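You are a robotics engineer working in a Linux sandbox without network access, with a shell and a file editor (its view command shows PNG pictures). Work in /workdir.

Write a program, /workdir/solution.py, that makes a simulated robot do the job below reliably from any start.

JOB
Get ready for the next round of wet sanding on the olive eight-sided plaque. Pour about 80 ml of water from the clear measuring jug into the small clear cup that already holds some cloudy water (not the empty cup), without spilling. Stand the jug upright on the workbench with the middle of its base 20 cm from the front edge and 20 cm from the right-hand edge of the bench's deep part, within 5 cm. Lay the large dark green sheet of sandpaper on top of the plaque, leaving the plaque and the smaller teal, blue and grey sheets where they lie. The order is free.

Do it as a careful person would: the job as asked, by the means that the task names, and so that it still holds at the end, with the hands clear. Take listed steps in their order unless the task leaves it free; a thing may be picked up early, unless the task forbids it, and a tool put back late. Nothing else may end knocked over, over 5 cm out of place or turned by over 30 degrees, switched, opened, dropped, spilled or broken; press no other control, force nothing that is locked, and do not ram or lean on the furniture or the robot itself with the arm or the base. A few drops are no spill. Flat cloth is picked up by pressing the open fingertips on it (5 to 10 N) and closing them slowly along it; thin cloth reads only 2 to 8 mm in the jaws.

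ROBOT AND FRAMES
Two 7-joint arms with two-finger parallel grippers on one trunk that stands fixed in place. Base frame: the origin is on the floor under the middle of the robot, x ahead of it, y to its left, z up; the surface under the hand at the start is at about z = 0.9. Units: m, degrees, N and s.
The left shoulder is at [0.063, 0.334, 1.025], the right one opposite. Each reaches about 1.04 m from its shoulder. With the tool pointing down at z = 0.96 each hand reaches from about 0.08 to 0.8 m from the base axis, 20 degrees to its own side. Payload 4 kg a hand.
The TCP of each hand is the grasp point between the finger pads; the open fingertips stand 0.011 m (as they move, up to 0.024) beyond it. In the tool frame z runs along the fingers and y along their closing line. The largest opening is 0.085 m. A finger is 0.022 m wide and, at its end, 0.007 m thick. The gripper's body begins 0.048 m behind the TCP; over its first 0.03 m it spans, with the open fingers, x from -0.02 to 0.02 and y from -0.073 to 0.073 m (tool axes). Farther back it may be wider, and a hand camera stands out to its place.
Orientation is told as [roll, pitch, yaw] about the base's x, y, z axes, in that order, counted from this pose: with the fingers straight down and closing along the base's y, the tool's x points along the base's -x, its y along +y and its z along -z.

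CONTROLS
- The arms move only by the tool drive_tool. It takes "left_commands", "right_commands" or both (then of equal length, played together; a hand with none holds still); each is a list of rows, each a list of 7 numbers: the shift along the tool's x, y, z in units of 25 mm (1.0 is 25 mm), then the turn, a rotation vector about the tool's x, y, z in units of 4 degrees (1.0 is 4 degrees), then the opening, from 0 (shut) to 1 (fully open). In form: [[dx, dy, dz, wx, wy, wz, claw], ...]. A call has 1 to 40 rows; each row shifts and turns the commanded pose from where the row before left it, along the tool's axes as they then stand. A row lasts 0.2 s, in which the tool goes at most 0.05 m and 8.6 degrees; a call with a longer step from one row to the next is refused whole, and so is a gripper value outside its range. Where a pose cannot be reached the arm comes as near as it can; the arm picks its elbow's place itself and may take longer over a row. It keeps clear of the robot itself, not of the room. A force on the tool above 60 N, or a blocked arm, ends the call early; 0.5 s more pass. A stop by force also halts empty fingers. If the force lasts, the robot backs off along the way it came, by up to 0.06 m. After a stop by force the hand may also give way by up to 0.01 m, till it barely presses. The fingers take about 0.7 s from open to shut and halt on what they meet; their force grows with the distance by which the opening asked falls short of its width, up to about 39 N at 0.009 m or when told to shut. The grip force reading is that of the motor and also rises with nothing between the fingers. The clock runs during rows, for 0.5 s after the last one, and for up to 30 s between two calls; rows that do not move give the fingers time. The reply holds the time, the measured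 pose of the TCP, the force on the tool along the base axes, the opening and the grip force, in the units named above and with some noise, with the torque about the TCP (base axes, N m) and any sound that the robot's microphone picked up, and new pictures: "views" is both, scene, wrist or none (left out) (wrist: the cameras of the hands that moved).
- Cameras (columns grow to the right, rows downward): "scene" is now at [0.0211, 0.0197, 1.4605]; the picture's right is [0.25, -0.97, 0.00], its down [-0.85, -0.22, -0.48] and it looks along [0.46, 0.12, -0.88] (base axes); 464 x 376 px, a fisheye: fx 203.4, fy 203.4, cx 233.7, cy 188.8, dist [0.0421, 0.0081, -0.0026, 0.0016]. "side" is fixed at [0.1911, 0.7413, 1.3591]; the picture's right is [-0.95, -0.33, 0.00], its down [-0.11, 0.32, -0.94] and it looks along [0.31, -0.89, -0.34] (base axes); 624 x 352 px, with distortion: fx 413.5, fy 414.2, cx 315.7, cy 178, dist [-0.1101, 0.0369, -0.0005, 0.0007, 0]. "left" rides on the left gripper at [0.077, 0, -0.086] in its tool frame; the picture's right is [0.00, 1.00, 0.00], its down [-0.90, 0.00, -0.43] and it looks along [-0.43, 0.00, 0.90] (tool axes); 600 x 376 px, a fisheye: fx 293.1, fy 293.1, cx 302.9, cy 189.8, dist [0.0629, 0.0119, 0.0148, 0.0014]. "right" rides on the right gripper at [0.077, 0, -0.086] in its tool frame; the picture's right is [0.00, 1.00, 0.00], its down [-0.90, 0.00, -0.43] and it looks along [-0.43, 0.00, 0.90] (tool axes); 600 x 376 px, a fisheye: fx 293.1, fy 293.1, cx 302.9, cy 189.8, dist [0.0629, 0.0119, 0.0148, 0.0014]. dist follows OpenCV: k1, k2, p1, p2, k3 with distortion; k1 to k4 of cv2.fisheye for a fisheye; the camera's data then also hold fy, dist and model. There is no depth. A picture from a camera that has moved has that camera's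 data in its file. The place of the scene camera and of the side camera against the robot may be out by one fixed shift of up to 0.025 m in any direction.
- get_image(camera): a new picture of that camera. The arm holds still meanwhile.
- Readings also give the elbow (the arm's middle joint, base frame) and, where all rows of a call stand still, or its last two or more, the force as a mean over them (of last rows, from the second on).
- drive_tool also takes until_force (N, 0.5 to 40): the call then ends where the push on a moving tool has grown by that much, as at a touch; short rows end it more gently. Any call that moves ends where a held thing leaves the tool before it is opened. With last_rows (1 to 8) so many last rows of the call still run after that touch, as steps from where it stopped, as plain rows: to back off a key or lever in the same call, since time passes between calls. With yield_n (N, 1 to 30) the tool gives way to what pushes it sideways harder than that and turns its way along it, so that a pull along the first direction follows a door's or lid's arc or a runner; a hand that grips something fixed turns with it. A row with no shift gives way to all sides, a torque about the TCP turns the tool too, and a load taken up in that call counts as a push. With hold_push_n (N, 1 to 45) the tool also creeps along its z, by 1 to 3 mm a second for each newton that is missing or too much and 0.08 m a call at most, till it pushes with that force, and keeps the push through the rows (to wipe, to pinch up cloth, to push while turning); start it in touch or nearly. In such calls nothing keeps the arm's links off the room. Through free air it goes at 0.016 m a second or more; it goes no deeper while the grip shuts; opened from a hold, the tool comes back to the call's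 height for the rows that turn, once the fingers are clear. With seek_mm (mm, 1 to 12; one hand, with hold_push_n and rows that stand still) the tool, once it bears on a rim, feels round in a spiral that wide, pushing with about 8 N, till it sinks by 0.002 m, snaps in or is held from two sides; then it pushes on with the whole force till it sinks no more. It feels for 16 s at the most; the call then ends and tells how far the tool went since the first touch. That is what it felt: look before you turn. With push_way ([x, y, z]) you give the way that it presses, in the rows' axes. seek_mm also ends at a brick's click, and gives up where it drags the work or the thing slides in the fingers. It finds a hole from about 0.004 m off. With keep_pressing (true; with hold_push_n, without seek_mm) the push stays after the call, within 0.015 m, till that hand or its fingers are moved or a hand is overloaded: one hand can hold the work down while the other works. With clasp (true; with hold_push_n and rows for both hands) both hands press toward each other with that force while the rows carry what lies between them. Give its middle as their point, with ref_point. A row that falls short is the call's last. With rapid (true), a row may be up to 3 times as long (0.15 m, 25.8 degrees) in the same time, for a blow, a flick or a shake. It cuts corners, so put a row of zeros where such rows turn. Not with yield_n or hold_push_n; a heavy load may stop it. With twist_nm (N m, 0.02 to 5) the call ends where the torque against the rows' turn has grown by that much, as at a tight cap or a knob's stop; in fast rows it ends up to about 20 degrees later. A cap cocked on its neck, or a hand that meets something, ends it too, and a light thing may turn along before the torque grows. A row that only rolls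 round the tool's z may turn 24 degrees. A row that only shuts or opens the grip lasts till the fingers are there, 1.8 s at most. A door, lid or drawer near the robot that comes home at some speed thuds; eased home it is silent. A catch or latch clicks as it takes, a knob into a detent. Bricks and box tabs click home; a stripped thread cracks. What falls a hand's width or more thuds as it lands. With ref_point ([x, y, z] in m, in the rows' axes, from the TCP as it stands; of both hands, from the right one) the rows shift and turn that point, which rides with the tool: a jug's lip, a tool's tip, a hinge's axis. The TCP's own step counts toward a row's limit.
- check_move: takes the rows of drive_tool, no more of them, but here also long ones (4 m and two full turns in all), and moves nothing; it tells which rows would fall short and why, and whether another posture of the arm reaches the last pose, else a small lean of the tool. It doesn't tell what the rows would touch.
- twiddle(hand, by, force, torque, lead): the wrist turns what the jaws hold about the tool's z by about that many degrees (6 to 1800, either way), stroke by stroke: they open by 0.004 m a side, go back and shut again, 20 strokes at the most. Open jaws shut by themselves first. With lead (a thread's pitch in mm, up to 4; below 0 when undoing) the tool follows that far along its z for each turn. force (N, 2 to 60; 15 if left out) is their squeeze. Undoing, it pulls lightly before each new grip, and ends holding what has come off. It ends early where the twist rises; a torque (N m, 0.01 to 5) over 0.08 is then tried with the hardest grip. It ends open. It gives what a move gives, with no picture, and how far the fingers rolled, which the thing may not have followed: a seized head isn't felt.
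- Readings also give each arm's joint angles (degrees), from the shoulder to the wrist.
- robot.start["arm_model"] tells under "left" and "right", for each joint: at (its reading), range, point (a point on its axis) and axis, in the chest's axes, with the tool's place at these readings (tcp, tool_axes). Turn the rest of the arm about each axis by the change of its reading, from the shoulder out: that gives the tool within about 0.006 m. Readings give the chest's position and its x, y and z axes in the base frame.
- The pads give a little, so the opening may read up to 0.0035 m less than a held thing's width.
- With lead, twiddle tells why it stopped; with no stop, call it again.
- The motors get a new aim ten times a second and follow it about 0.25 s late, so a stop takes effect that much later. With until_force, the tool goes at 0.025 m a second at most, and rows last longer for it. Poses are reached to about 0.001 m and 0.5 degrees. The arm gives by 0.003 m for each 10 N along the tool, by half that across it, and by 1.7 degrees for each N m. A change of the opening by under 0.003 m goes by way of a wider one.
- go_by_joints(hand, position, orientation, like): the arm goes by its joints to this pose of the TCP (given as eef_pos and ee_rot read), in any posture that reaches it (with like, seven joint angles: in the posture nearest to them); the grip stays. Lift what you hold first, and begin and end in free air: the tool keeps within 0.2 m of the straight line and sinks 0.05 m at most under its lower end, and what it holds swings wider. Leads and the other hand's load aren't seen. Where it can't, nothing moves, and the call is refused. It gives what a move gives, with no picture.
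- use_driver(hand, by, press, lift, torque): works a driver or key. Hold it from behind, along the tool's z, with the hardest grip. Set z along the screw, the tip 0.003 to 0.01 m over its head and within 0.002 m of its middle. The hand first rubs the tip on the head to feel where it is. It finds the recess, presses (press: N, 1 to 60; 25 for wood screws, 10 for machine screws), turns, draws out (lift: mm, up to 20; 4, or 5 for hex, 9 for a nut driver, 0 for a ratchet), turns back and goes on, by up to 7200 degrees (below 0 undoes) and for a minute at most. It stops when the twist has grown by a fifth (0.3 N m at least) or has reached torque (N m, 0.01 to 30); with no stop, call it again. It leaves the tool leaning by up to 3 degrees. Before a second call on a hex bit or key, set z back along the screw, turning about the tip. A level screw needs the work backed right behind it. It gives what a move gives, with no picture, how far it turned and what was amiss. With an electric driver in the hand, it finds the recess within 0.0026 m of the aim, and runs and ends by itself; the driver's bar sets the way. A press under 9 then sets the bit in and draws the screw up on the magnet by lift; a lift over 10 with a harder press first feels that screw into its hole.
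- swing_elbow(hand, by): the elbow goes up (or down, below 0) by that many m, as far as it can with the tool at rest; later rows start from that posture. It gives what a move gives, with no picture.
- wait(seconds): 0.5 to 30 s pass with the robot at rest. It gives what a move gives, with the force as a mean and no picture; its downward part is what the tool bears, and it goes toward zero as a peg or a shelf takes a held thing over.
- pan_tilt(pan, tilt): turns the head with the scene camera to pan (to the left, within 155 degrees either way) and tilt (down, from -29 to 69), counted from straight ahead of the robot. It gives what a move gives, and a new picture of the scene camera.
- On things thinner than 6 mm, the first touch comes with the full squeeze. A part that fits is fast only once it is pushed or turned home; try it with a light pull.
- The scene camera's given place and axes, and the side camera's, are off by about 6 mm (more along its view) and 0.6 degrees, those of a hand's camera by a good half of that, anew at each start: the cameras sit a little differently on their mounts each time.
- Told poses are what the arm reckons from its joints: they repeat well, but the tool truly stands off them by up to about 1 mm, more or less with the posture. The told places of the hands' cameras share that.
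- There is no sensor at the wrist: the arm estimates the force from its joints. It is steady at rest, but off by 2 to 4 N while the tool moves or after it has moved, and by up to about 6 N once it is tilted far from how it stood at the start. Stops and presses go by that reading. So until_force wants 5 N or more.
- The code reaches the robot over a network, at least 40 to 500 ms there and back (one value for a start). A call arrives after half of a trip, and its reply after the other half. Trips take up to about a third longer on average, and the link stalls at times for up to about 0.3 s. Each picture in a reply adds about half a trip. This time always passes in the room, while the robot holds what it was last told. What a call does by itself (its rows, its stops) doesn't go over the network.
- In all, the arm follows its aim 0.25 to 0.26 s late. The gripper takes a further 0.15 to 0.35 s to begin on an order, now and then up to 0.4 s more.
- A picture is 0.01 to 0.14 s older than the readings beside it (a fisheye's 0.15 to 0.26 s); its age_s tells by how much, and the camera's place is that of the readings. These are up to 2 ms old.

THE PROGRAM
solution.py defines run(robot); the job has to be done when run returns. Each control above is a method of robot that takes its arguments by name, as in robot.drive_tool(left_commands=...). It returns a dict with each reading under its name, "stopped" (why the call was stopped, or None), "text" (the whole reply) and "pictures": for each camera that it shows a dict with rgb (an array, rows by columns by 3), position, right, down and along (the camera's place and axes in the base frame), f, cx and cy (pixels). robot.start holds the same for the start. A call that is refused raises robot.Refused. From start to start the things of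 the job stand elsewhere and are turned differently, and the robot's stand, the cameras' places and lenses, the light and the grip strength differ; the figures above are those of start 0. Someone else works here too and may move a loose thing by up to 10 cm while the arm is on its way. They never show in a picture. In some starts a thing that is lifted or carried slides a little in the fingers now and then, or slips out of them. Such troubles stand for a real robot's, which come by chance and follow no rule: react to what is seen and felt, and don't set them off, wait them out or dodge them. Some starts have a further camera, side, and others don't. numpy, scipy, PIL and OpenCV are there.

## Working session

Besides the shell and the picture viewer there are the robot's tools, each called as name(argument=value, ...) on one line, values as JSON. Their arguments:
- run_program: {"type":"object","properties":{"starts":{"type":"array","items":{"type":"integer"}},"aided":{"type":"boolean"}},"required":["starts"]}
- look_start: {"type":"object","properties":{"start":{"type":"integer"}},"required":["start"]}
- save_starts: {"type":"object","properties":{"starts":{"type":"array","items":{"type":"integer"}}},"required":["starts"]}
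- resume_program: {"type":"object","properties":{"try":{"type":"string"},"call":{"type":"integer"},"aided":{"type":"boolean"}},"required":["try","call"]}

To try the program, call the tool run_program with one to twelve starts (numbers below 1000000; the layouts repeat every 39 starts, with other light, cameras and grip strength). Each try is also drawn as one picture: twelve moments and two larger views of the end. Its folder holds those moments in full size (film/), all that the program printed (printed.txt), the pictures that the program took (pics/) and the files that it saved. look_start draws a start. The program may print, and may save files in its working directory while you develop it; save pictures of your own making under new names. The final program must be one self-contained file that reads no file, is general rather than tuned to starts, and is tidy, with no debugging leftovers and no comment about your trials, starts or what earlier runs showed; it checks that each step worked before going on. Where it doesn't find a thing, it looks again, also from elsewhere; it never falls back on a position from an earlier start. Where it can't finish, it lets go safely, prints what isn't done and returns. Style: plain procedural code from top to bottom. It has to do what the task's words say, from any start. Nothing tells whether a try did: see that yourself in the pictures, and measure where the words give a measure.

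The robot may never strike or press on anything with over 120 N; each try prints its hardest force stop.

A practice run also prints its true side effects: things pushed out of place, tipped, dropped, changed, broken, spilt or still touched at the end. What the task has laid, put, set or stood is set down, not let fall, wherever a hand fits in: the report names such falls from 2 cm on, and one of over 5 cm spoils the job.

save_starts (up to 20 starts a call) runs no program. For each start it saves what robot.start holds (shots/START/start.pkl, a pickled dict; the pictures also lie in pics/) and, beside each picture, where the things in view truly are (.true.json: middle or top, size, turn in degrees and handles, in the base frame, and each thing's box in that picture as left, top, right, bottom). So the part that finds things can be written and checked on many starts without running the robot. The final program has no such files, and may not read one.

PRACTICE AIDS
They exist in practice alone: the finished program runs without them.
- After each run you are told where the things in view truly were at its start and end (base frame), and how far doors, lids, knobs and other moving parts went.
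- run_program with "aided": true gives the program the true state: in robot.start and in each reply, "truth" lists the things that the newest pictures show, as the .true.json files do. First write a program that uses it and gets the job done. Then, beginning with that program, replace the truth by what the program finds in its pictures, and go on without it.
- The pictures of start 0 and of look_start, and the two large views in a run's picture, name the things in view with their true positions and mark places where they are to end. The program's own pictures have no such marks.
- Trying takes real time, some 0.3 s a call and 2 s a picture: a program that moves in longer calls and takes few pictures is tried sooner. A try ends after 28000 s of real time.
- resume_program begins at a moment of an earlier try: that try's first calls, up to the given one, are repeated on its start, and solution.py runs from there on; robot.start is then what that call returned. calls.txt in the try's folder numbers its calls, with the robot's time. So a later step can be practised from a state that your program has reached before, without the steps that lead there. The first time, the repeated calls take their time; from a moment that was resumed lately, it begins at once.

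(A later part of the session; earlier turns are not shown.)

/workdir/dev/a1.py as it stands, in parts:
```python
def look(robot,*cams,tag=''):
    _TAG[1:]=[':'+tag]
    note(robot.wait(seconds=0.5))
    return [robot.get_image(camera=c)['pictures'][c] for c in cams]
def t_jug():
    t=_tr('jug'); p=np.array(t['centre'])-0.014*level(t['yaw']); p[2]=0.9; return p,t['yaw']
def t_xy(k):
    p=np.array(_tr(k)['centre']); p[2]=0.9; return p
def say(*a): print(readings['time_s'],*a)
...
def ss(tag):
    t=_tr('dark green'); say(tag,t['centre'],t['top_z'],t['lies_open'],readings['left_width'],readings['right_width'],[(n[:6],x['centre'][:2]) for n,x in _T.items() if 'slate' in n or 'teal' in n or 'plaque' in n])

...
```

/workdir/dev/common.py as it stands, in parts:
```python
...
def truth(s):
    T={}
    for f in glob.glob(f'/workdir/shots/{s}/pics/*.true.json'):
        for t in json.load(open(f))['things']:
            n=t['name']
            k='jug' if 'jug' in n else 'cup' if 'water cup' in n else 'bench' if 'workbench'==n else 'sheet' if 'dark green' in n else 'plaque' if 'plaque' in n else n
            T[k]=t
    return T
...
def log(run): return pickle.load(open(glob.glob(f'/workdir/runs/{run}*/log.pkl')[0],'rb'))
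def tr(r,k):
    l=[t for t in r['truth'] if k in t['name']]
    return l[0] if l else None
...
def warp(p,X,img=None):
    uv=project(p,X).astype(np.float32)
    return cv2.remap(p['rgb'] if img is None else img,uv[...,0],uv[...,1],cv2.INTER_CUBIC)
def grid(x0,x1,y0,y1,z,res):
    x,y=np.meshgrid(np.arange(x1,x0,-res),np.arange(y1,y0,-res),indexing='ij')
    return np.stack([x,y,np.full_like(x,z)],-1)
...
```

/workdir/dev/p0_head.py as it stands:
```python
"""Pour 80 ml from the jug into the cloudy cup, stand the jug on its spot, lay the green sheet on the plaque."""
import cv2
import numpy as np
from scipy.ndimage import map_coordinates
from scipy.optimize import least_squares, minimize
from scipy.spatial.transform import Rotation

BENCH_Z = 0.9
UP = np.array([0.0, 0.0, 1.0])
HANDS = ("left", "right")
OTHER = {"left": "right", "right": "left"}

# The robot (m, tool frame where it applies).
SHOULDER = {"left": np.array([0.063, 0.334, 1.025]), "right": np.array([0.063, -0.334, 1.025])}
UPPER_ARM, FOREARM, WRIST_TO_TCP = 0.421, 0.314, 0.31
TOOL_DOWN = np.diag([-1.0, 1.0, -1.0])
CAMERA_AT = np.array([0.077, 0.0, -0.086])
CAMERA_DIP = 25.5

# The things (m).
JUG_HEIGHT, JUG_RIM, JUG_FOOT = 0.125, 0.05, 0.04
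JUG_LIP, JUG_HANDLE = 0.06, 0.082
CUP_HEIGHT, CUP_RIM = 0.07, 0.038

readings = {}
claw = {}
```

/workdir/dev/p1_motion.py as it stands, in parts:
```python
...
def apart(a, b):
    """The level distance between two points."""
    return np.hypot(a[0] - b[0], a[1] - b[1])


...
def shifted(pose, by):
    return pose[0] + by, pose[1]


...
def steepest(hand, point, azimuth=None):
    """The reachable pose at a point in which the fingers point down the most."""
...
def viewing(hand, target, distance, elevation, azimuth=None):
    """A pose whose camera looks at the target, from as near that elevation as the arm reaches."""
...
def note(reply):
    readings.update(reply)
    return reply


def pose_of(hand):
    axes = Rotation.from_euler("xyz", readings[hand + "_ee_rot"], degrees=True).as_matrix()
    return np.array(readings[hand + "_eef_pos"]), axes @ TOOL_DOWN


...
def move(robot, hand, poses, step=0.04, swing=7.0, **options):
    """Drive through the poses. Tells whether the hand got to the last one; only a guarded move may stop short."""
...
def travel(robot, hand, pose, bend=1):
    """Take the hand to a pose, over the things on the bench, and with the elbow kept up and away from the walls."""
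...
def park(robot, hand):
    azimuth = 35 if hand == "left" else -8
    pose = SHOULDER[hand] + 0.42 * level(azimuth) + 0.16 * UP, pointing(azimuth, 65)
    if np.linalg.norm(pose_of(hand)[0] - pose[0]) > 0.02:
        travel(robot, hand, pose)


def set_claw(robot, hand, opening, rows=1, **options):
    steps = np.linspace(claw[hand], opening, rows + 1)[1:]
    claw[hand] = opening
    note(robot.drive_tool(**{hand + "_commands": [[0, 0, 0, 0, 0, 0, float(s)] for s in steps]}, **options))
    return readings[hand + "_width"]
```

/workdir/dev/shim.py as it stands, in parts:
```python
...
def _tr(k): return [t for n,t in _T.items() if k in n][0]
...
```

```bash
cd /workdir; cat dev/a1.py dev/shim.py; cat dev/common.py
```

```text
def look(robot,*cams,tag=''):
    _TAG[1:]=[':'+tag]
    note(robot.wait(seconds=0.5))
    return [robot.get_image(camera=c)['pictures'][c] for c in cams]
def t_jug():
    t=_tr('jug'); p=np.array(t['centre'])-0.014*level(t['yaw']); p[2]=0.9; return p,t['yaw']
def t_xy(k):
    p=np.array(_tr(k)['centre']); p[2]=0.9; return p
def say(*a): print(readings['time_s'],*a)
def sj(tag): t=_tr('jug'); say(tag,t['centre'],t['yaw'],t['tilt'],t['foot_top_z'],readings['left_width'],readings['right_width'])
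def ss(tag):
    t=_tr('dark green'); say(tag,t['centre'],t['top_z'],t['lies_open'],readings['left_width'],readings['right_width'],[(n[:6],x['centre'][:2]) for n,x in _T.items() if 'slate' in n or 'teal' in n or 'plaque' in n])

def plan_rim_grip(jug, handle, spot):
    """The best way to take the jug by its rim and stand it on the spot with the handle to the right."""
    plans = []
    for hand in HANDS:
        for side in (-120, -105, -90, -75, -60, -45, 45, 60, 75, 90, 105, 120):
            outward = level(handle + side)
            point = jug + (JUG_RIM - 0.0015) * outward + (JUG_HEIGHT - 0.007) * UP
            taper = turn(np.cross(UP, outward), 4.5)
            for across in (-90, 90):
                grips = [(point, taper @ pointing(handle + side + across, pitch)) for pitch in range(90, 54, -5)]
                grips = [g for g in grips if reachable(hand, g) and reachable(hand, shifted(g, 0.08 * UP))]
                if not grips or abs(twist(hand, grips[0])) > 130:
                    continue
                grip = grips[0]
                for angle in wrap(-85 - handle) + np.arange(-360, 361, 20):
                    end = spot + turn(UP, angle) @ (point - jug), turn(UP, angle) @ grip[1]
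                    sweep = azimuth_of(end[0] - SHOULDER[hand]) - azimuth_of(point - SHOULDER[hand])
                    end_twist = twist(hand, grip) + angle - sweep
                    if abs(end_twist) < 135 and reachable(hand, end) and reachable(hand, shifted(end, 0.08 * UP)):
                        cost = (5 * abs(wrap(handle + angle + 85)) + 2 * np.degrees(np.arccos(-grip[1][2, 2]))
                                + 0.3 * max(abs(twist(hand, grip)), abs(end_twist)) + 0.3 * abs(abs(side) - 85))
                        plans.append((cost, hand, grip, end, angle))
    if not plans:
        raise RuntimeError("no hand reaches the jug's rim")
    return min(plans, key=lambda plan: plan[0])[1:]

def pinch(robot,hand,s,keep,W):
    pose=steepest(hand,s+0.06*UP); R=pose[1]
    tip=R@np.array([-0.011*(R[2,2]>-0.99),0,0.022])
    g=(s-tip,R)
    claw[hand]=W
    travel(robot,hand,steepest(hand,s+0.19*UP-0.03*level(azimuth_of(s-SHOULDER[hand]))))
    move(robot,hand,[shifted(g,0.04*UP)]); look(robot,hand,tag='prepinch'); ss('pre')
    move(robot,hand,[shifted(g,0.012*UP)])
    move(robot,hand,[shifted(g,-0.006*UP)],step=0.002,until_force=6); say('touch',pose_of(hand)[0]-g[0],readings[hand+'_force'],R[2,2])
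    n=12; rows=[[0,keep*W*0.085/2/n/0.025,0,0,0,0,float(x)] for x in np.linspace(W,0,n+1)[1:]]; claw[hand]=0
    note(robot.drive_tool(**{hand+'_commands':rows},hold_push_n=6,push_way=(R.T@-UP).tolist())); say('closed',pose_of(hand)[0]-g[0],readings[hand+'_force'])
    look(robot,hand,tag='pinched'); ss('pinched')
    move(robot,hand,[shifted(pose_of(hand),0.05*UP)],step=0.008); look(robot,hand,tag='lifted'); ss('lifted')
    move(robot,hand,[steepest(hand,pose_of(hand)[0]*[1,1,0]+(0.9+0.22)*UP)],step=0.025)
def lay(robot,hand,s,W):
    move(robot,hand,[steepest(hand,s*[1,1,0]+(0.9+0.22)*UP)],step=0.03,swing=5); raise_elbow(robot,hand)
    R=steepest(hand,s+0.07*UP)[1]; tip=R@np.array([-0.011*(R[2,2]>-0.99),0,0.024]); g=(s-tip,R)
    move(robot,hand,[shifted(g,0.05*UP)],step=0.025); look(robot,*HANDS,tag='over'); ss('over')
    move(robot,hand,[shifted(g,0.01*UP)],step=0.008)
    move(robot,hand,[shifted(g,-0.005*UP)],step=0.002,until_force=5); say('touch',pose_of(hand)[0]-g[0],readings[hand+'_force'],R[2,2])
    set_claw(robot,hand,W+0.05,rows=10); say(readings[hand+'_force'])
    move(robot,hand,[shifted(g,0.04*UP)],step=0.01); claw[hand]=1
    travel(robot,hand,viewing(hand,s,0.3,85)); look(robot,hand,tag='laid'); ss('laid')

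def run(robot):
    note(robot.start); claw.update(left=1.0,right=1.0)
    for h,t in (('left',[0.45,0.24,0.9]),('right',[0.42,-0.14,0.9])):
        travel(robot,h,viewing(h,np.array(t),0.38,85))
    look(robot,*HANDS,tag='s1')
    for h,t in (('left',[0.75,0.16,0.9]),('right',[0.75,-0.18,0.9])):
        travel(robot,h,viewing(h,np.array(t),0.35,65))
    look(robot,*HANDS,tag='s2')
    b=_tr('workbench')['top']; spot=np.array([b[0]-0.16,b[1]-0.6475+0.2,0.9])
    for k in range(4):
        jug,handle=t_jug()
        hand='right' if apart(jug,spot)<0.03 else min(HANDS,key=lambda h:apart(jug,SHOULDER[h]))
        park(robot,OTHER[hand]); claw[hand]=1
        travel(robot,hand,viewing(hand,jug+0.07*UP,0.25,90)); look(robot,hand,tag='top'); sj('top')
        jug,handle=t_jug()
        if apart(jug,spot)<0.03 and abs(wrap(handle+85))<12: break
        h,grip,end,angle=plan_rim_grip(jug,handle,spot); say(h,angle,twist(h,grip),grip[1][2,2])
        park(robot,OTHER[h]); claw[h]=0.5
        travel(robot,h,shifted(grip,0.07*UP)); look(robot,h,tag='prerim'); sj('prerim')
        if apart(t_jug()[0],jug)>0.005: continue
        move(robot,h,[grip],step=0.012)
        set_claw(robot,h,0,rows=1)
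        move(robot,h,[shifted(grip,0.035*UP)],step=0.007); look(robot,h,tag='rimlift'); sj('rimlift')
        way=[(jug+(spot-jug)*min(1,s*1.5)+turn(UP,angle*s)@(grip[0]-jug)+0.035*UP,turn(UP,angle*s)@grip[1]) for s in np.linspace(0,1,9)[1:]]
        move(robot,h,way,step=0.015,swing=5); look(robot,h,tag='rimmoved'); sj('rimmoved')
        move(robot,h,[shifted(end,-0.001*UP)],step=0.004,until_force=8)
        set_claw(robot,h,0.4,rows=3)
        move(robot,h,[shifted(end,0.075*UP)],step=0.02)
    cup=t_xy('water cup')
    travel(robot,'right',viewing('right',cup+0.03*UP,0.28,70)); look(robot,'right',tag='cuptop')
    cup=t_xy('water cup'); d=apart(cup,SHOULDER['right'])
    claw['left']=1
    P=np.interp(d,[0.65,0.88],[25,4]); az=azimuth_of(cup-SHOULDER['right'])+np.interp(d,[0.6,0.88],[45,15])
    R=pointing(handle+180,P); grip=(jug+0.087*level(handle)+0.075*UP,R); claw['right']=0.8
    travel(robot,'right',shifted(drawn_back(grip,0.045),0.1*UP)); say(readings['right_joint angles'],readings['right_elbow'])
    travel(robot,'left',viewing('left',cup+0.05*UP,0.27,40,az-105)); look(robot,'left',tag='obs')
    move(robot,'right',[drawn_back(grip,0.045)],step=0.025); look(robot,'right',tag='prehandle'); sj('prehandle')
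    move(robot,'right',[grip],step=0.012); set_claw(robot,'right',0)
    move(robot,'right',[shifted(grip,0.04*UP)],step=0.007); look(robot,'right',tag='held'); sj('held'); say(readings['right_joint angles'],readings['right_elbow'])
    lip=R.T@(jug-JUG_LIP*level(handle)+JUG_HEIGHT*UP-grip[0])
    def at(t,h,f): Q=pointing(az,P+t); return cup+f*level(az)+h*UP-Q@lip,Q
    move(robot,'right',[at(20,0.155,-0.05)],step=0.015,swing=3); look(robot,*HANDS,tag='near'); sj('near')
    cup=t_xy('water cup')
    move(robot,'right',[at(32,0.13,-0.01),at(42,0.112,0.004)],step=0.008,swing=2); note(robot.wait(seconds=1)); look(robot,*HANDS,tag='p42'); sj('p42'); say(readings['right_joint angles'],readings['right_elbow'])
    for T in (53,56):
        rows=rows_through('right',pose_of('right'),[at(46,0.102,0.004),at(T,0.1,0.004)]+[at(T,0.1,0.004)]*7+[at(46,0.102,0.004),at(42,0.112,0.004)],0.04,4.1)
        note(robot.drive_tool(right_commands=rows)); note(robot.wait(seconds=1)); look(robot,*HANDS,tag=f'poured{T}'); sj('poured')
    move(robot,'right',[at(32,0.13,-0.01),at(20,0.155,-0.05),shifted(grip,0.04*UP)],step=0.015,swing=3); look(robot,*HANDS,tag='back'); sj('back')
    move(robot,'right',[shifted(grip,-0.001*UP)],step=0.004,until_force=8)
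    set_claw(robot,'right',0.7,rows=3)
    move(robot,'right',[drawn_back(grip,0.045)],step=0.02); say(readings['right_joint angles'],readings['right_elbow'])
    park(robot,'left'); claw['right']=1
    travel(robot,'right',viewing('right',jug+0.07*UP,0.25,90)); look(robot,'right',tag='stood'); sj('stood')
    s=t_xy('dark green'); W=0.5
    travel(robot,'right',viewing('right',s,0.3,80)); look(robot,'right',tag='sheet'); ss('sheet')
    pinch(robot,'right',t_xy('dark green'),-1,W)
    lay(robot,'right',spot+[-0.04,0.2,0],W)
    travel(robot,'right',viewing('right',t_xy('plaque'),0.5,40))
    travel(robot,'left',viewing('left',t_xy('plaque'),0.3,80)); look(robot,*HANDS,tag='plaque')
    pinch(robot,'left',t_xy('dark green'),0,W)
    lay(robot,'left',t_xy('plaque')+0.014*UP,W)


# ---- dev shim
import pickle as _pk, time as _tm
_LOG=[]; _T={}; _TAG=['']
def _rec(name,kw,r):
    for t in r.get('truth',[]): _T[t['name']]=t
    _LOG.append((_TAG[0] if r.get('pictures') else '',{**{k:v for k,v in readings.items() if k not in('pictures','text','arm_model')},**r,'call':name,'kw':kw,'pictures':r.get('pictures') or {},'cpu':_tm.process_time()}))
    if name=='go_by_joints' and abs(np.array(kw['like'])-r[kw['hand']+'_joint angles']).max()>20: print('   GBJ',r['time_s'],kw['hand'],np.round(kw['like']),np.round(r[kw['hand']+'_joint angles']))
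    for l in r.get('text','').split('\n'):
        if name not in('get_image','check_move') and not l.startswith(('time','left_','right_','chest','head','stopped in')) and 'joints allow' not in l: print('   TXT',r.get('time_s'),l[:150])
    if r.get('stopped'): print('   STOP',r.get('time_s'),r['stopped'][:110])
class _Spy:
    def __init__(s,robot): s.r=robot; s.start=robot.start; s.Refused=robot.Refused
    def __getattr__(s,name):
        def f(**kw):
            if name=='get_image':
                import inspect
                _TAG[0]='/'.join([x.function for x in inspect.stack(0)[1:4] if x.function not in('look','run','_run')][::-1])+_TAG[-1]*(len(_TAG)>1)
            r=getattr(s.r,name)(**kw); _rec(name,kw,r); return r
        return f
def _tr(k): return [t for n,t in _T.items() if k in n][0]
_run=run
def run(robot):
    _TAG[0]='start'; _rec('start',{},robot.start)
    try: _run(_Spy(robot))
    finally: _pk.dump(_LOG,open('log.pkl','wb'))
import pickle, json, glob
import numpy as np
def truth(s):
    T={}
    for f in glob.glob(f'/workdir/shots/{s}/pics/*.true.json'):
        for t in json.load(open(f))['things']:
            n=t['name']
            k='jug' if 'jug' in n else 'cup' if 'water cup' in n else 'bench' if 'workbench'==n else 'sheet' if 'dark green' in n else 'plaque' if 'plaque' in n else n
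            T[k]=t
    return T
def start(s): return pickle.load(open(f'/workdir/shots/{s}/start.pkl','rb'))
import cv2
def mont(ims,cols,sz=None,labels=None):
    if sz: ims=[cv2.resize(i,sz,interpolation=cv2.INTER_CUBIC if sz[0]>i.shape[1] else cv2.INTER_AREA) for i in ims]
    ims=[np.ascontiguousarray(i).copy() for i in ims]
    if labels:
        for i,l in zip(ims,labels): cv2.putText(i,str(l),(4,16),0,0.5,(0,0,0),3); cv2.putText(i,str(l),(4,16),0,0.5,(0,255,255),1)
    while len(ims)%cols: ims.append(np.zeros_like(ims[0]))
    return np.vstack([np.hstack(ims[i:i+cols]) for i in range(0,len(ims),cols)])
def log(run): return pickle.load(open(glob.glob(f'/workdir/runs/{run}*/log.pkl')[0],'rb'))
def tr(r,k):
    l=[t for t in r['truth'] if k in t['name']]
    return l[0] if l else None
from scipy.spatial.transform import Rotation as Rot
def project(p,X):
    X=np.asarray(X,float)-p['position']
    x,y,z=X@p['right'],X@p['down'],X@p['along']
    k=p['dist']
    if p['model']=='fisheye':
        r=np.hypot(x,y)+1e-12; t=np.arctan2(r,z); t2=t*t
        s=t*(1+t2*(k[0]+t2*(k[1]+t2*(k[2]+t2*k[3]))))/r
    else:
        r2=(x*x+y*y)/z**2; s=(1+k[0]*r2+k[1]*r2*r2)/z
    return np.stack([p['cx']+p['f']*x*s,p['cy']+p['fy']*y*s],-1)
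def rays(p,uv):
    uv=np.asarray(uv,float)
    x,y=(uv[...,0]-p['cx'])/p['f'],(uv[...,1]-p['cy'])/p['fy']; k=p['dist']
    rd=np.hypot(x,y)+1e-12; T=np.linspace(0,1.6,400); t=np.interp(rd,T*(1+k[0]*T**2+k[1]*T**4+k[2]*T**6+k[3]*T**8),T)
    s=np.sin(t)/rd
    return (x*s)[...,None]*p['right']+(y*s)[...,None]*p['down']+np.cos(t)[...,None]*p['along']
def hit(p,uv,z):
    d=rays(p,uv); return p['position']+d*((z-p['position'][2])/d[...,2])[...,None]
def adjust(p,c):
    A=np.stack([p['right'],p['down'],p['along']],1); B=A@Rot.from_rotvec(c[3:]).as_matrix()
    return {**p,'position':p['position']+A@c[:3],'right':B[:,0],'down':B[:,1],'along':B[:,2]}
def warp(p,X,img=None):
    uv=project(p,X).astype(np.float32)
    return cv2.remap(p['rgb'] if img is None else img,uv[...,0],uv[...,1],cv2.INTER_CUBIC)
def grid(x0,x1,y0,y1,z,res):
    x,y=np.meshgrid(np.arange(x1,x0,-res),np.arange(y1,y0,-res),indexing='ij')
    return np.stack([x,y,np.full_like(x,z)],-1)
def calib(P):
    from scipy.optimize import least_squares
    G=grid(0.2,1.0,-0.6,0.6,0.9,0.001); sift=cv2.SIFT_create(contrastThreshold=0.015); F=[]
    for p in P:
        g=cv2.cvtColor(warp(p,G),cv2.COLOR_RGB2GRAY); k,d=sift.detectAndCompute(g,cv2.erode((g>50).astype(np.uint8),np.ones((5,5))))
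        X=np.array([[1.0-a.pt[1]*0.001,0.6-a.pt[0]*0.001,0.9] for a in k]); F.append((X,d))
    M=[]
    for i in range(len(P)):
        for j in range(i):
            m=cv2.BFMatcher(crossCheck=True).match(F[i][1],F[j][1])
            a=F[i][0][[x.queryIdx for x in m]]; b=F[j][0][[x.trainIdx for x in m]]
            ok=(np.linalg.norm(a-b,axis=1)<0.012)&(np.linalg.norm(a-P[i]['position'],axis=1)<0.45)&(np.linalg.norm(a-P[j]['position'],axis=1)<0.45)
            if ok.sum()>5: M.append((i,j,project(P[i],a[ok]),project(P[j],b[ok])))
    def res(c):
        Q=[adjust(p,c) for p in P]
        return np.concatenate([(hit(Q[i],a,0.9)-hit(Q[j],b,0.9))[:,:2].ravel()*1000 for i,j,a,b in M]+[c[:3]/0.004,c[3:]/0.008])
    r=least_squares(res,np.zeros(6),loss='cauchy',f_scale=0.7,x_scale=0.003)
    print('calib n',len(r.fun)//2,'med',np.median(abs(res(np.zeros(6)))).round(2),np.median(abs(r.fun)).round(2),(r.x[:3]*1000).round(1),np.degrees(r.x[3:]).round(2))
    return r.x
```

View /workdir/start0/pics/000_scene.png

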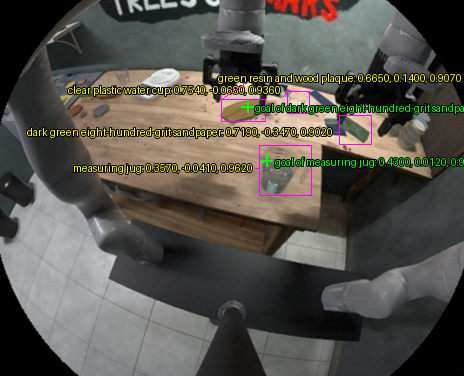

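```bash
cd /workdir; ls runs runs/006_start37 runs/006_start37/film; cat runs/006_start37/calls.txt | head -50 | cut -c1-150; cat dev/simpour.py dev/kin.py; nproc; free -g
```

```text
runs:
003_start0
004_start0
005_start0
006_start30
006_start32
006_start37

runs/006_start37:
calls.txt
film
film.png
log.pkl
pics
printed.txt
solution.py

runs/006_start37/film:
00_0s.png
01_17s.png
02_33s.png
03_56s.png
04_67s.png
05_87s.png
06_98s.png
07_118s.png
08_134s.png
09_158s.png
10_179s.png
11_214s.png
1 6.1 s drive_tool
2 12.0 s drive_tool
3 13.4 s wait
4 13.8 s get_image
5 14.3 s get_image
6 17.2 s drive_tool
7 19.9 s drive_tool
8 21.3 s wait
9 21.6 s get_image
10 22.2 s get_image
11 25.0 s drive_tool
12 27.4 s drive_tool
13 28.8 s wait
14 29.1 s get_image
15 33.0 s drive_tool
16 34.4 s wait
17 34.8 s get_image
18 37.0 s drive_tool
19 38.7 s drive_tool
20 40.6 s drive_tool
21 42.0 s wait
22 42.4 s get_image
23 48.3 s drive_tool
24 49.7 s wait
25 50.0 s get_image
26 53.1 s drive_tool
27 55.6 s drive_tool
28 57.2 s drive_tool
29 62.1 s drive_tool
30 66.0 s drive_tool
31 67.4 s wait
32 67.7 s get_image
33 71.3 s drive_tool
34 72.7 s wait
35 73.1 s get_image
36 77.3 s drive_tool
37 80.7 s swing_elbow
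38 87.1 s drive_tool
39 88.5 s wait
40 88.9 s get_image
41 90.9 s drive_tool
42 92.3 s wait
43 92.6 s get_image
44 94.5 s drive_tool
45 96.3 s drive_tool
46 98.4 s drive_tool
47 99.8 s wait
48 100.1 s get_image
49 105.8 s drive_tool
50 107.2 s wait
import sys; sys.path.insert(0,'/workdir/dev')
from kin import *
np.set_printoptions(precision=2,suppress=True,linewidth=170)
def sim(goal,c,A0,P,dA,seed,sw,pre=20,verbose=False):
    goal=np.array([*goal,0.9]); c=np.array([*c,0.9])
    R=hand(A0,P); g=goal-0.087*unit(A0)+0.075*UP; lip=R.T@(0.147*unit(A0)+0.05*UP)
    az=np.degrees(np.arctan2(c[1]+0.33,c[0]-0.06))+dA
    def at(t,h,b): Q=hand(az,P+t); return c-b*unit(az)+h*UP-Q@lip,Q
    p0=g-0.05*R[:,2]
    q,e=ik('right',p0+0.12*UP,R,seed,sw)
    if e>0.003: return None
    q1,t1=track('right',q,[(p0,R),(g,R),(g+0.04*UP,R),at(pre,0.15,0.05),at(42,0.11,0)],0.02)
    q2,t2=track('right',q1,[at(57,0.10,0)])
    t=t1+t2; Q=np.array([x[0] for x in t]); lim=np.array(AM['right']['range'])
    E=np.array([x[1] for x in t]); W=np.array([x[2] for x in t])
    if verbose: print(Q[::4].round(0))
    return np.array([np.minimum(Q-lim[:,0],lim[:,1]-Q).min(),abs(Q[:,5]).min(),abs(np.diff(Q,axis=0)).max(),E[:,1].min()-goal[1]+0.78,E[:,2].min(),max(x[3] for x in t)*1000])
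if __name__=='__main__':
  C=[((0.43,0.012),(0.602,-0.14)),((0.43,0.012),(0.65,0.0)),((0.43,-0.04),(0.686,-0.17)),((0.43,0.012),(0.754,-0.068)),((0.48,0.06),(0.804,0.039)),((0.43,0.012),(0.859,-0.111)),((0.48,-0.04),(0.906,-0.183)),((0.48,0.06),(0.902,-0.081))]
  for seed in ([0,30,0,100,80,-80,0],[0,30,0,100,-70,80,130]):
   for sw in (-25,0,25):
    for A0 in (95,):
     for dA in (0,15,30):
      for Pn in (15,35):
        o=[]
        for g,c in C:
            d=np.hypot(c[0]-0.06,c[1]+0.33); o.append(sim(g,c,A0,np.interp(d,[0.65,0.88],[Pn,4]),dA*np.interp(d,[0.6,0.88],[1.5,0.5]),seed,sw))
        if any(x is None for x in o): continue
        o=np.array(o); print(seed[5],sw,A0,dA,Pn,'lim',o[:,0].round(0),'j6',o[:,1].round(0),'wall %.2f ez %.2f err %.1f'%(o[:,3].min(),o[:,4].min(),o[:,5].max()))
import sys; sys.path.insert(0,'/workdir/dev')
from common import *
from lib0 import hand,ori,unit,UP,view2,view,rz
AM=start(0)['arm_model']
def rod(a,t):
    K=np.array([[0,-a[2],a[1]],[a[2],0,-a[0]],[-a[1],a[0],0]]); return np.eye(3)+np.sin(t)*K+(1-np.cos(t))*K@K
def fk(h,q):
    m=AM[h]; R=np.eye(3); t=np.array([0,0,1.025]); P=[];A=[]
    for a,p,d in zip(m['axis'],m['point'],np.radians(np.array(q)-m['at'])):
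        a=np.array(a)/np.linalg.norm(a); p=np.array(p)
        P.append(R@p+t); A.append(R@a)
        Q=rod(a,d); t=t+R@(p-Q@p); R=R@Q
    return R@m['tcp']+t,R@np.array(m['tool_axes']).T,np.array(P),np.array(A)
def track(h,q,way,step=0.01):
    q=np.array(q,float); lim=np.array(AM[h]['range']); tr=[]
    p,R,_,_=fk(h,q); R=Rot.from_matrix(R).as_matrix()
    for g,G in way:
        g=np.array(g); rv=Rot.from_matrix(R.T@G).as_rotvec(); n=int(max(np.linalg.norm(g-p)/step,np.linalg.norm(rv)/0.03))+1
        for i in range(1,n+1):
            pt=p+(g-p)*i/n; Rt=R@Rot.from_rotvec(rv*i/n).as_matrix()
            for it in range(12):
                x,X,P,A=fk(h,q); e=np.r_[pt-x,0.3*Rot.from_matrix(Rt@X.T).as_rotvec()]
                if np.linalg.norm(e)<2e-4: break
                J=np.vstack([np.cross(A,x-P).T,0.3*A.T])
                for _ in range(2):
                    dq=J.T@np.linalg.solve(J@J.T+1e-4*np.eye(6),e)
                    bad=((q<=lim[:,0])&(dq<0))|((q>=lim[:,1])&(dq>0))
                    if not bad.any(): break
                    J[:,bad]=0
                dq=np.degrees(dq); dq*=min(1,5/abs(dq).max())
                q=np.clip(q+dq,lim[:,0],lim[:,1])
            tr.append((q.copy(),P[3],P[5],np.linalg.norm(e)))
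        p,R=g,G
    return q,tr
from scipy.optimize import least_squares
SH={'left':np.array([0.06,0.33,1.025]),'right':np.array([0.06,-0.33,1.025])}
def ik(h,p,R,seed,swivel=0):
    w=p-0.31*R[:,2]-SH[h]; w/=np.linalg.norm(w); side=np.cross(w,UP); side/=np.linalg.norm(side); up=np.cross(side,w)
    n=np.cos(np.radians(swivel))*side-np.sin(np.radians(swivel))*up
    def res(q):
        x,X,P,A=fk(h,q); return np.r_[x-p,0.3*Rot.from_matrix(R@X.T).as_rotvec(),0.3*(P[3]-SH[h])@n]
    lim=np.array(AM[h]['range'])
    r=least_squares(res,seed,bounds=(lim[:,0],lim[:,1]),x_scale=50); return r.x,np.linalg.norm(r.fun)
2
               total        used        free      shared  buff/cache   available
Mem:               3           0           3           0           0           3
Swap:              0           0           0
```

```bash
cd /workdir; cat > /tmp/v.py <<'E'
import sys; sys.path.insert(0,'/workdir/dev')
from common import *
for run in ('005','006_start37','006_start32'):
    L=log(run)
    print(run,[(i,t,list(r['pictures'])[0][0]) for i,(t,r) in enumerate(L) if r['pictures']][-22:])
L=log('006_start37')
for t,r in L:
    if t.endswith(':sheet'):
        p=r['pictures']['right']; s=tr(r,'dark green'); c=s['centre']
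        for x in r['truth']: print(x['name'],x.get('centre'),x.get('size'),x.get('yaw'))
        o=warp(p,grid(c[0]-0.18,c[0]+0.18,c[1]-0.15,c[1]+0.3,0.9,0.001))
        cv2.imwrite('/tmp/a.png',o[...,::-1])
E
python3 /tmp/v.py
```

```text
005 [(7, 'rimlift', 's'), (8, 'rimmoved', 'r'), (9, 'set', 'r'), (10, 'pre', 'r'), (11, 'held', 'r'), (12, 'lifted', 'r'), (13, 'lifted', 's'), (14, 'obs', 'l'), (15, 'p0', 'l'), (16, 'p0', 'r'), (17, 'p36', 'l'), (18, 'p38', 'l'), (19, 'p40', 'l'), (20, 'p42', 'l'), (21, 'p44', 'l'), (22, 'p46', 'l'), (23, 'p48', 'l'), (24, 'p50', 'l'), (25, 'p52', 'l'), (26, 'pend', 'r'), (27, 'after', 'l'), (28, 'post', 'r')]
006_start37 [(32, ':top', 'r'), (35, ':cuptop', 'r'), (40, ':obs', 'l'), (43, ':prehandle', 'r'), (48, ':held', 'r'), (51, ':near', 'l'), (52, ':near', 'r'), (56, ':p42', 'l'), (57, ':p42', 'r'), (61, ':poured53', 'l'), (62, ':poured53', 'r'), (66, ':poured56', 'l'), (67, ':poured56', 'r'), (70, ':back', 'l'), (71, ':back', 'r'), (79, ':stood', 'r'), (83, ':sheet', 'r'), (87, 'pinch:prepinch', 'r'), (92, 'pinch:pinched', 'r'), (95, 'pinch:lifted', 'r'), (100, 'lay:over', 'l'), (101, 'lay:over', 'r')]
006_start32 [(0, 'start', 's'), (4, ':s1', 'l'), (5, ':s1', 'r'), (9, ':s2', 'l'), (10, ':s2', 'r'), (14, ':top', 'r'), (17, ':prerim', 'r'), (22, ':rimlift', 'r'), (25, ':rimmoved', 'r'), (31, ':top', 'r'), (34, ':cuptop', 'r')]
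measuring jug [0.594, -0.045, 0.962] [0.148, 0.1, 0.125] -111.0
clear plastic water cup [0.919, -0.069, 0.936] [0.078, 0.078, 0.071] -46.0
workbench None [1.295, 0.72] -90.0
dark green eight-hundred-grit sandpaper [0.77, -0.296, 0.902] None None
green resin and wood plaque [0.801, 0.363, 0.907] [0.11, 0.197, 0.014] -64.0
dark slate three-twenty-grit sandpaper [0.734, -0.201, 0.901] None None
worn teal two-forty-grit sandpaper [0.761, -0.199, 0.9] None None
olive sandpaper scrap [0.765, -0.183, 0.901] None None
lid [0.83, -0.485, 1.048] [0.079, 0.075, 0.006] 98.0
tub of cream glow powder [0.83, -0.485, 1.035] [0.072, 0.069, 0.028] 98.0
lid [0.832, -0.485, 1.018] [0.079, 0.075, 0.006] 51.0
empty clear tub [0.832, -0.485, 1.005] [0.072, 0.069, 0.028] 51.0
lid [0.832, -0.486, 0.988] [0.079, 0.075, 0.006] 4.0
empty clear tub [0.832, -0.486, 0.974] [0.072, 0.069, 0.028] 4.0
lid [0.831, -0.485, 0.957] [0.079, 0.075, 0.006] -43.0
empty clear tub [0.831, -0.485, 0.944] [0.072, 0.069, 0.028] -43.0
```

View /tmp/a.png

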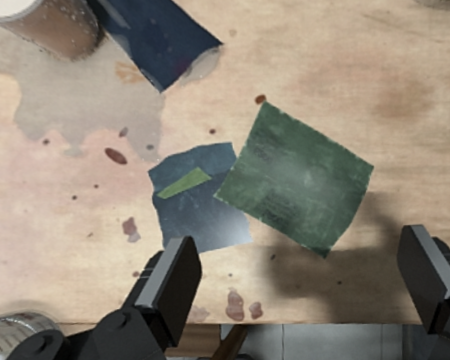

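```bash
cd /workdir; python3 - <<'E'
src=open('dev/a1.py').read()
open('dev/a0.py','w').write(src[:src.index('def plan_rim_grip')])
open('dev/a_rim.py','w').write(src[src.index('def plan_rim_grip'):src.index('def pinch')].replace('-85 - handle','HANDLE_AT_SPOT - handle').replace('angle + 85','angle - HANDLE_AT_SPOT'))
E
cat > dev/a2.py <<'E'
def pinch(robot,hand,s,keep,W,F=7):
    pose=steepest(hand,s+0.06*UP); R=pose[1]
    tip=R@np.array([-0.011*(R[2,2]>-0.99),0,0.022])
    g=(s-tip,R)
    claw[hand]=W
    travel(robot,hand,shifted(g,0.04*UP)); look(robot,hand,tag='prepinch'); ss('pre')
    move(robot,hand,[shifted(g,0.012*UP)])
    move(robot,hand,[shifted(g,-0.008*UP)],step=0.002,until_force=6); say('touch',pose_of(hand)[0]-g[0],readings[hand+'_force'],R[2,2])
    n=13; rows=[[0,keep*W*0.085/2/n/3/0.025,0,0,0,0,float(x)] for x in np.repeat(np.linspace(W,0,n+1)[1:],3 if keep else 1)]; claw[hand]=0
    note(robot.drive_tool(**{hand+'_commands':rows},hold_push_n=F,push_way=(R.T@-UP).tolist())); say('closed',pose_of(hand)[0]-g[0],readings[hand+'_force'],readings[hand+'_grip_force'])
    look(robot,hand,tag='pinched'); ss('pinched')
    move(robot,hand,[shifted(pose_of(hand),0.05*UP)],step=0.008); look(robot,hand,tag='lifted'); ss('lifted')
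def lay(robot,hand,s,W,F):
    R=steepest(hand,s+0.07*UP)[1]; tip=R@np.array([-0.011*(R[2,2]>-0.99),0,0.024]); g=(s-tip,R)
    travel(robot,hand,shifted(g,0.05*UP)); look(robot,hand,tag='over'); ss('over')
    move(robot,hand,[shifted(g,0.01*UP)],step=0.008)
    move(robot,hand,[shifted(g,-0.008*UP)],step=0.002,until_force=5); say('touch',pose_of(hand)[0]-g[0],readings[hand+'_force'],R[2,2])
    look(robot,hand,tag='down'); ss('down')
    set_claw(robot,hand,W,rows=13,**(dict(hold_push_n=F,push_way=(R.T@-UP).tolist()) if F else {})); say(pose_of(hand)[0]-g[0],readings[hand+'_force'])
    move(robot,hand,[shifted(g,0.04*UP)],step=0.01); set_claw(robot,hand,1)
    travel(robot,hand,viewing(hand,s,0.3,85)); look(robot,hand,tag='laid'); ss('laid'); say('aim',s)
def run(robot):
    np.set_printoptions(precision=4,suppress=True)
    note(robot.start); claw.update(left=1.0,right=1.0)
    b=_tr('workbench')['top']; spot=np.array([b[0]-0.16,b[1]-0.6475+0.2,0.9])
    park(robot,'left'); W=0.7
    travel(robot,'right',viewing('right',spot+[0.29,-0.36,0],0.3,80)); look(robot,'right',tag='sheet'); ss('sheet')
    pinch(robot,'right',t_xy('dark green'),-1,W)
    jug=t_jug()[0]
    T=max([spot+[-0.04,y,0] for y in (-0.05,0.2)],key=lambda p:min(apart(p,jug),0.2)+0.01*p[1])
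    lay(robot,'right',T,W,5)
    park(robot,'right')
    travel(robot,'left',viewing('left',spot+[0.35,0.2,0],0.33,70)); look(robot,'left',tag='plaque')
    pinch(robot,'left',t_xy('dark green'),0,W)
    lay(robot,'left',t_xy('plaque')+0.014*UP,W,5)
E
cat dev/p0_head.py dev/p1_motion.py dev/a0.py dev/a2.py dev/shim.py > solution.py; python3 - <<'E'
import sys; sys.path.insert(0,'/workdir/dev')
from common import *
for s in range(39):
    T=truth(s); b=T['bench']['top']
    f=lambda k:(T[k]['centre'][:2],T[k].get('yaw')) if k in T else None
    print(s,'goal',round(b[0]-0.16,2),round(b[1]-0.4475,2),'J',*(f('jug') or []),'C',(f('cup') or [0])[0],'P',*(f('plaque') or []))
E
```

```text
0 goal 0.43 0.01 J [0.357, -0.041] -82.0 C [0.754, -0.068] P [0.665, 0.14] 35.0
1 goal 0.43 0.01 J [0.613, 0.118] -144.0 C [0.665, -0.136] P [0.781, 0.329] 48.0
2 goal 0.43 0.01 J [0.449, -0.037] 113.0 C [0.71, -0.03] P [0.881, 0.263] -11.0
3 goal 0.48 0.01 J [0.527, 0.124] -9.0 C [0.751, -0.046] P [0.803, 0.183] 86.0
4 goal 0.48 0.07 J [0.343, 0.098] 161.0 C [0.671, -0.016] P [0.895, 0.359] -1.0
5 goal 0.43 0.01 J [0.425, 0.233] 72.0 C [0.757, -0.155] P [0.684, 0.078] 152.0
6 goal 0.43 0.01 J [0.554, 0.013] 61.0 C [0.711, -0.029] P [0.836, 0.275] 113.0
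7 goal 0.48 0.01 J [0.591, -0.037] 167.0 C [0.809, -0.038] P [0.785, 0.136] -3.0
8 goal 0.48 0.01 J [0.521, -0.094] 170.0 C [0.756, -0.008] P [0.767, 0.268] 100.0
9 goal 0.43 0.01 J [0.366, 0.199] -51.0 C [0.668, -0.115] P [0.693, 0.325] 37.0
10 goal 0.48 0.06 J [0.512, -0.068] -134.0 C [0.812, -0.054] P [0.839, 0.314] 138.0
11 goal 0.43 -0.03 J [0.515, 0.086] 111.0 C [0.699, -0.121] P [0.73, 0.218] 24.0
12 goal 0.48 0.06 J [0.513, 0.298] -6.0 C [0.804, 0.039] P [0.658, 0.037] -178.0
13 goal 0.43 -0.04 J [0.589, -0.009] -11.0 C [0.686, -0.17] P [0.851, 0.237] -37.0
14 goal 0.43 0.01 J [0.485, -0.062] -134.0 C [0.688, -0.02] P [0.688, 0.305] -123.0
15 goal 0.48 0.01 J [0.571, -0.065] -59.0 C [0.739, -0.07] P [0.769, 0.263] 113.0
16 goal 0.43 0.01 J [0.414, 0.239] -72.0 C [0.859, -0.111] P [0.678, 0.312] -178.0
17 goal 0.48 0.01 J [0.557, 0.135] 76.0 C [0.784, -0.022] P [0.852, 0.214] -82.0
18 goal 0.43 0.01 J [0.479, 0.137] -64.0 C [0.779, -0.111] P [0.711, 0.08] -21.0
19 goal 0.43 0.02 J [0.369, 0.24] 28.0 C [0.616, -0.082] P [0.724, 0.259] -145.0
20 goal 0.43 0.01 J [0.388, -0.08] -178.0 C [0.815, -0.132] P [0.722, 0.227] 3.0
21 goal 0.43 0.01 J [0.46, 0.171] -42.0 C [0.777, -0.146] P [0.823, 0.37] -108.0
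22 goal 0.43 0.02 J [0.384, -0.075] -38.0 C [0.65, -0.105] P [0.734, 0.118] 9.0
23 goal 0.43 0.02 J [0.502, 0.008] -170.0 C [0.8, -0.137] P [0.64, 0.277] 33.0
24 goal 0.43 -0.04 J [0.323, 0.009] 179.0 C [0.649, -0.052] P [0.778, 0.27] 58.0
25 goal 0.48 0.07 J [0.609, 0.109] 122.0 C [0.775, -0.074] P [0.898, 0.325] -140.0
26 goal 0.43 0.01 J [0.363, 0.115] 175.0 C [0.647, -0.006] P [0.814, 0.238] 9.0
27 goal 0.43 0.01 J [0.422, -0.097] 93.0 C [0.652, -0.042] P [0.847, 0.272] 82.0
28 goal 0.48 0.01 J [0.439, -0.126] 36.0 C [0.754, 0.001] P [0.732, 0.276] -15.0
29 goal 0.48 0.01 J [0.748, -0.026] -80.0 C [0.855, -0.19] P [0.863, 0.319] -80.0
30 goal 0.43 0.01 J [0.35, -0.097] -80.0 C [0.602, -0.14] P [0.677, 0.062] -160.0
31 goal 0.48 -0.03 J [0.498, 0.121] -154.0 C [0.764, -0.18] P [0.712, -0.016] -102.0
32 goal 0.48 -0.03 J [0.63, -0.125] -34.0 C [0.906, -0.183] P [0.927, 0.228] 14.0
33 goal 0.48 -0.04 J [0.637, -0.031] -93.0 C [0.675, -0.167] P [0.809, 0.126] -96.0
34 goal 0.48 0.06 J [0.548, 0.105] -112.0 C [0.803, -0.004] P [0.798, 0.245] 40.0
35 goal 0.48 0.06 J [0.681, 0.247] 58.0 C [0.663, 0.0] P [0.908, 0.282] 13.0
36 goal 0.43 0.01 J [0.523, 0.173] -33.0 C [0.725, -0.123] P [0.746, 0.257] 13.0
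37 goal 0.48 0.07 J [0.744, 0.059] -116.0 C [0.902, -0.081] P [0.801, 0.363] -64.0
38 goal 0.43 0.02 J [0.336, 0.192] 87.0 C [0.842, -0.133] P [0.657, -0.014] -4.0
```

run_program(starts=[37], aided=true)

```text
start 37: the program ran to its end; ended at 146 s after 68 calls; force stops 0; side effects: none; picture: runs/007_start37/film.png
truly, at the start (base frame, m): measuring jug middle [0.744, 0.059, 0.962], turned -116.0 degrees; clear plastic water cup middle [0.902, -0.081, 0.936], turned -49.0 degrees; workbench top [0.64, 0.513, 0.9], turned -90.0 degrees; dark green eight-hundred-grit sandpaper middle [0.77, -0.296, 0.902], its own corners [[0.753, -0.214, 0.905], [0.691, -0.324, 0.904], [0.785, -0.374, 0.9], [0.851, -0.263, 0.9]], 100% lying open; green resin and wood plaque middle [0.801, 0.363, 0.907], turned -64.0 degrees
truly, at the end (base frame, m): measuring jug middle [0.744, 0.059, 0.962], turned -116.0 degrees; clear plastic water cup middle [0.902, -0.081, 0.936], turned -49.0 degrees; workbench top [0.64, 0.513, 0.9], turned -90.0 degrees; dark green eight-hundred-grit sandpaper middle [0.821, 0.372, 0.927], its own corners [[0.791, 0.427, 0.938], [0.8, 0.319, 0.927], [0.87, 0.351, 0.943], [0.866, 0.405, 0.943]], 55% lying open; green resin and wood plaque middle [0.801, 0.363, 0.907], turned -64.0 degrees; crumpled red sweet wrapper middle [0.932, 0.534, 0.904], turned 25.0 degrees; blue scale tare button middle [0.751, 0.638, 0.929], slid to -0.0 (shut 0.0, open 0.002); pink scale power button middle [0.76, 0.664, 0.929], slid to -0.0 (shut 0.0, open 0.002); white digital scale middle [0.841, 0.656, 0.919], turned -109.0 degrees; lid middle [0.777, -0.561, 1.048], turned 98.0 degrees; tub of white pearl powder middle [0.777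, -0.561, 1.035], turned 98.0 degrees; lid middle [0.773, -0.559, 1.018], turned 51.0 degrees; dark blue thousand-grit sandpaper middle [0.929, 0.083, 0.902], its own corners [[0.895, 0.11, 0.902], [0.859, 0.051, 0.902], [0.959, 0.045, 0.902], [0.996, 0.116, 0.904]], 100% lying open; empty clear tub middle [0.773, -0.559, 1.005], turned 51.0 degrees; lid middle [0.83, -0.485, 1.048], turned 98.0 degrees; black fifteen-hundred-grit sandpaper middle [0.925, 0.073, 0.901], its own corners [[0.869, 0.111, 0.901], [0.864, 0.043, 0.901], [0.986, 0.021, 0.901], [0.98, 0.119, 0.901]], 100% lying open
truly, parts that move: blue scale tare button slides from 0 (shut) to 2 (open) mm: -0 at the start, -0 to -0 on the way, -0 at the end; pink scale power button slides from 0 (shut) to 2 (open) mm: -0 at the start, -0 to -0 on the way, -0 at the end
762, -0.194])]
   STOP 65.7 stopped in row 7 (right hand): the force on the tool changed by as much as was asked; the commanded pose now l
65.7 touch [0.0005 0.0009 0.0037] [0.7, -0.5, 3.6] -0.9876883405951378
67.1 down [0.444, 0.268, 0.913] 0.942 0.59 0.0851 0.0021 [('green ', [0.801, 0.363]), ('dark s', [0.735, -0.195]), ('worn t', [0.762, -0.194])]
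71.6 [ 0.0001  0.0002 -0.0043] [0.7, -0.7, 1.0]
   TXT 77.2 right hand out of reach, approached as far as the arm can: row 3 (row 3: joint 4 at its end (1 is at the shoulder); short by 0.006 m and 0.0 degrees)
82.7 laid [0.451, 0.259, 0.914] 0.951 0.72 0.0851 0.0851 [('green ', [0.801, 0.363]), ('dark s', [0.735, -0.195]), ('worn t', [0.762, -0.194])]
82.7 aim [0.44   0.2655 0.9   ]
99.5 pre [0.451, 0.26, 0.914] 0.949 0.74 0.0591 0.0851 [('green ', [0.801, 0.363]), ('dark s', [0.735, -0.195]), ('worn t', [0.762, -0.194])]
   STOP 104.1 stopped in row 10 (left hand): the force on the tool changed by as much as was asked; the commanded pose now l
104.1 touch [ 0.0001  0.     -0.0015] [1.6, -2.2, 1.8] -1.0
109.8 closed [0.0007 0.0001 0.0035] [-1.0, -0.7, 6.7] 30.9
111.1 pinched [0.461, 0.258, 0.913] 0.948 0.38 0.0023 0.0851 [('green ', [0.801, 0.363]), ('dark s', [0.735, -0.195]), ('worn t', [0.762, -0.194])]
115.3 lifted [0.46, 0.258, 0.956] 0.994 0.38 0.0023 0.0851 [('green ', [0.801, 0.363]), ('dark s', [0.735, -0.195]), ('worn t', [0.762, -0.194])]
REFUSED it found no way there; nothing moved
   TXT 121.4 left hand out of reach, approached as far as the arm can: row 9 (row 9: joint 4 at its end (1 is at the shoulder); short by 0.017 m and 1.0 degrees)
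124.5 over [0.819, 0.364, 0.977] 1.016 0.38 0.0023 0.0851 [('green ', [0.801, 0.363]), ('dark s', [0.735, -0.195]), ('worn t', [0.762, -0.194])]
   STOP 129.4 stopped in row 8 (left hand): the force on the tool changed by as much as was asked; the commanded pose now li
129.4 touch [0.0008 0.     0.002 ] [0.8, -2.5, 0.7] -0.9659258262890683
130.7 down [0.819, 0.364, 0.931] 0.968 0.38 0.0023 0.0851 [('green ', [0.801, 0.363]), ('dark s', [0.735, -0.195]), ('worn t', [0.762, -0.194])]
134.8 [-0.0001  0.     -0.0037] [0.7, -1.1, 2.2]
   TXT 140.2 left hand out of reach, approached as far as the arm can: row 3 (row 3: joint 4 at its end (1 is at the shoulder); short by 0.025 m and 0.0 degrees)
145.3 laid [0.821, 0.372, 0.927] 0.957 0.55 0.0851 0.0851 [('green ', [0.801, 0.363]), ('dark s', [0.735, -0.195]), ('worn t', [0.762, -0.194])]
145.3 aim [0.801 0.363 0.914]
```

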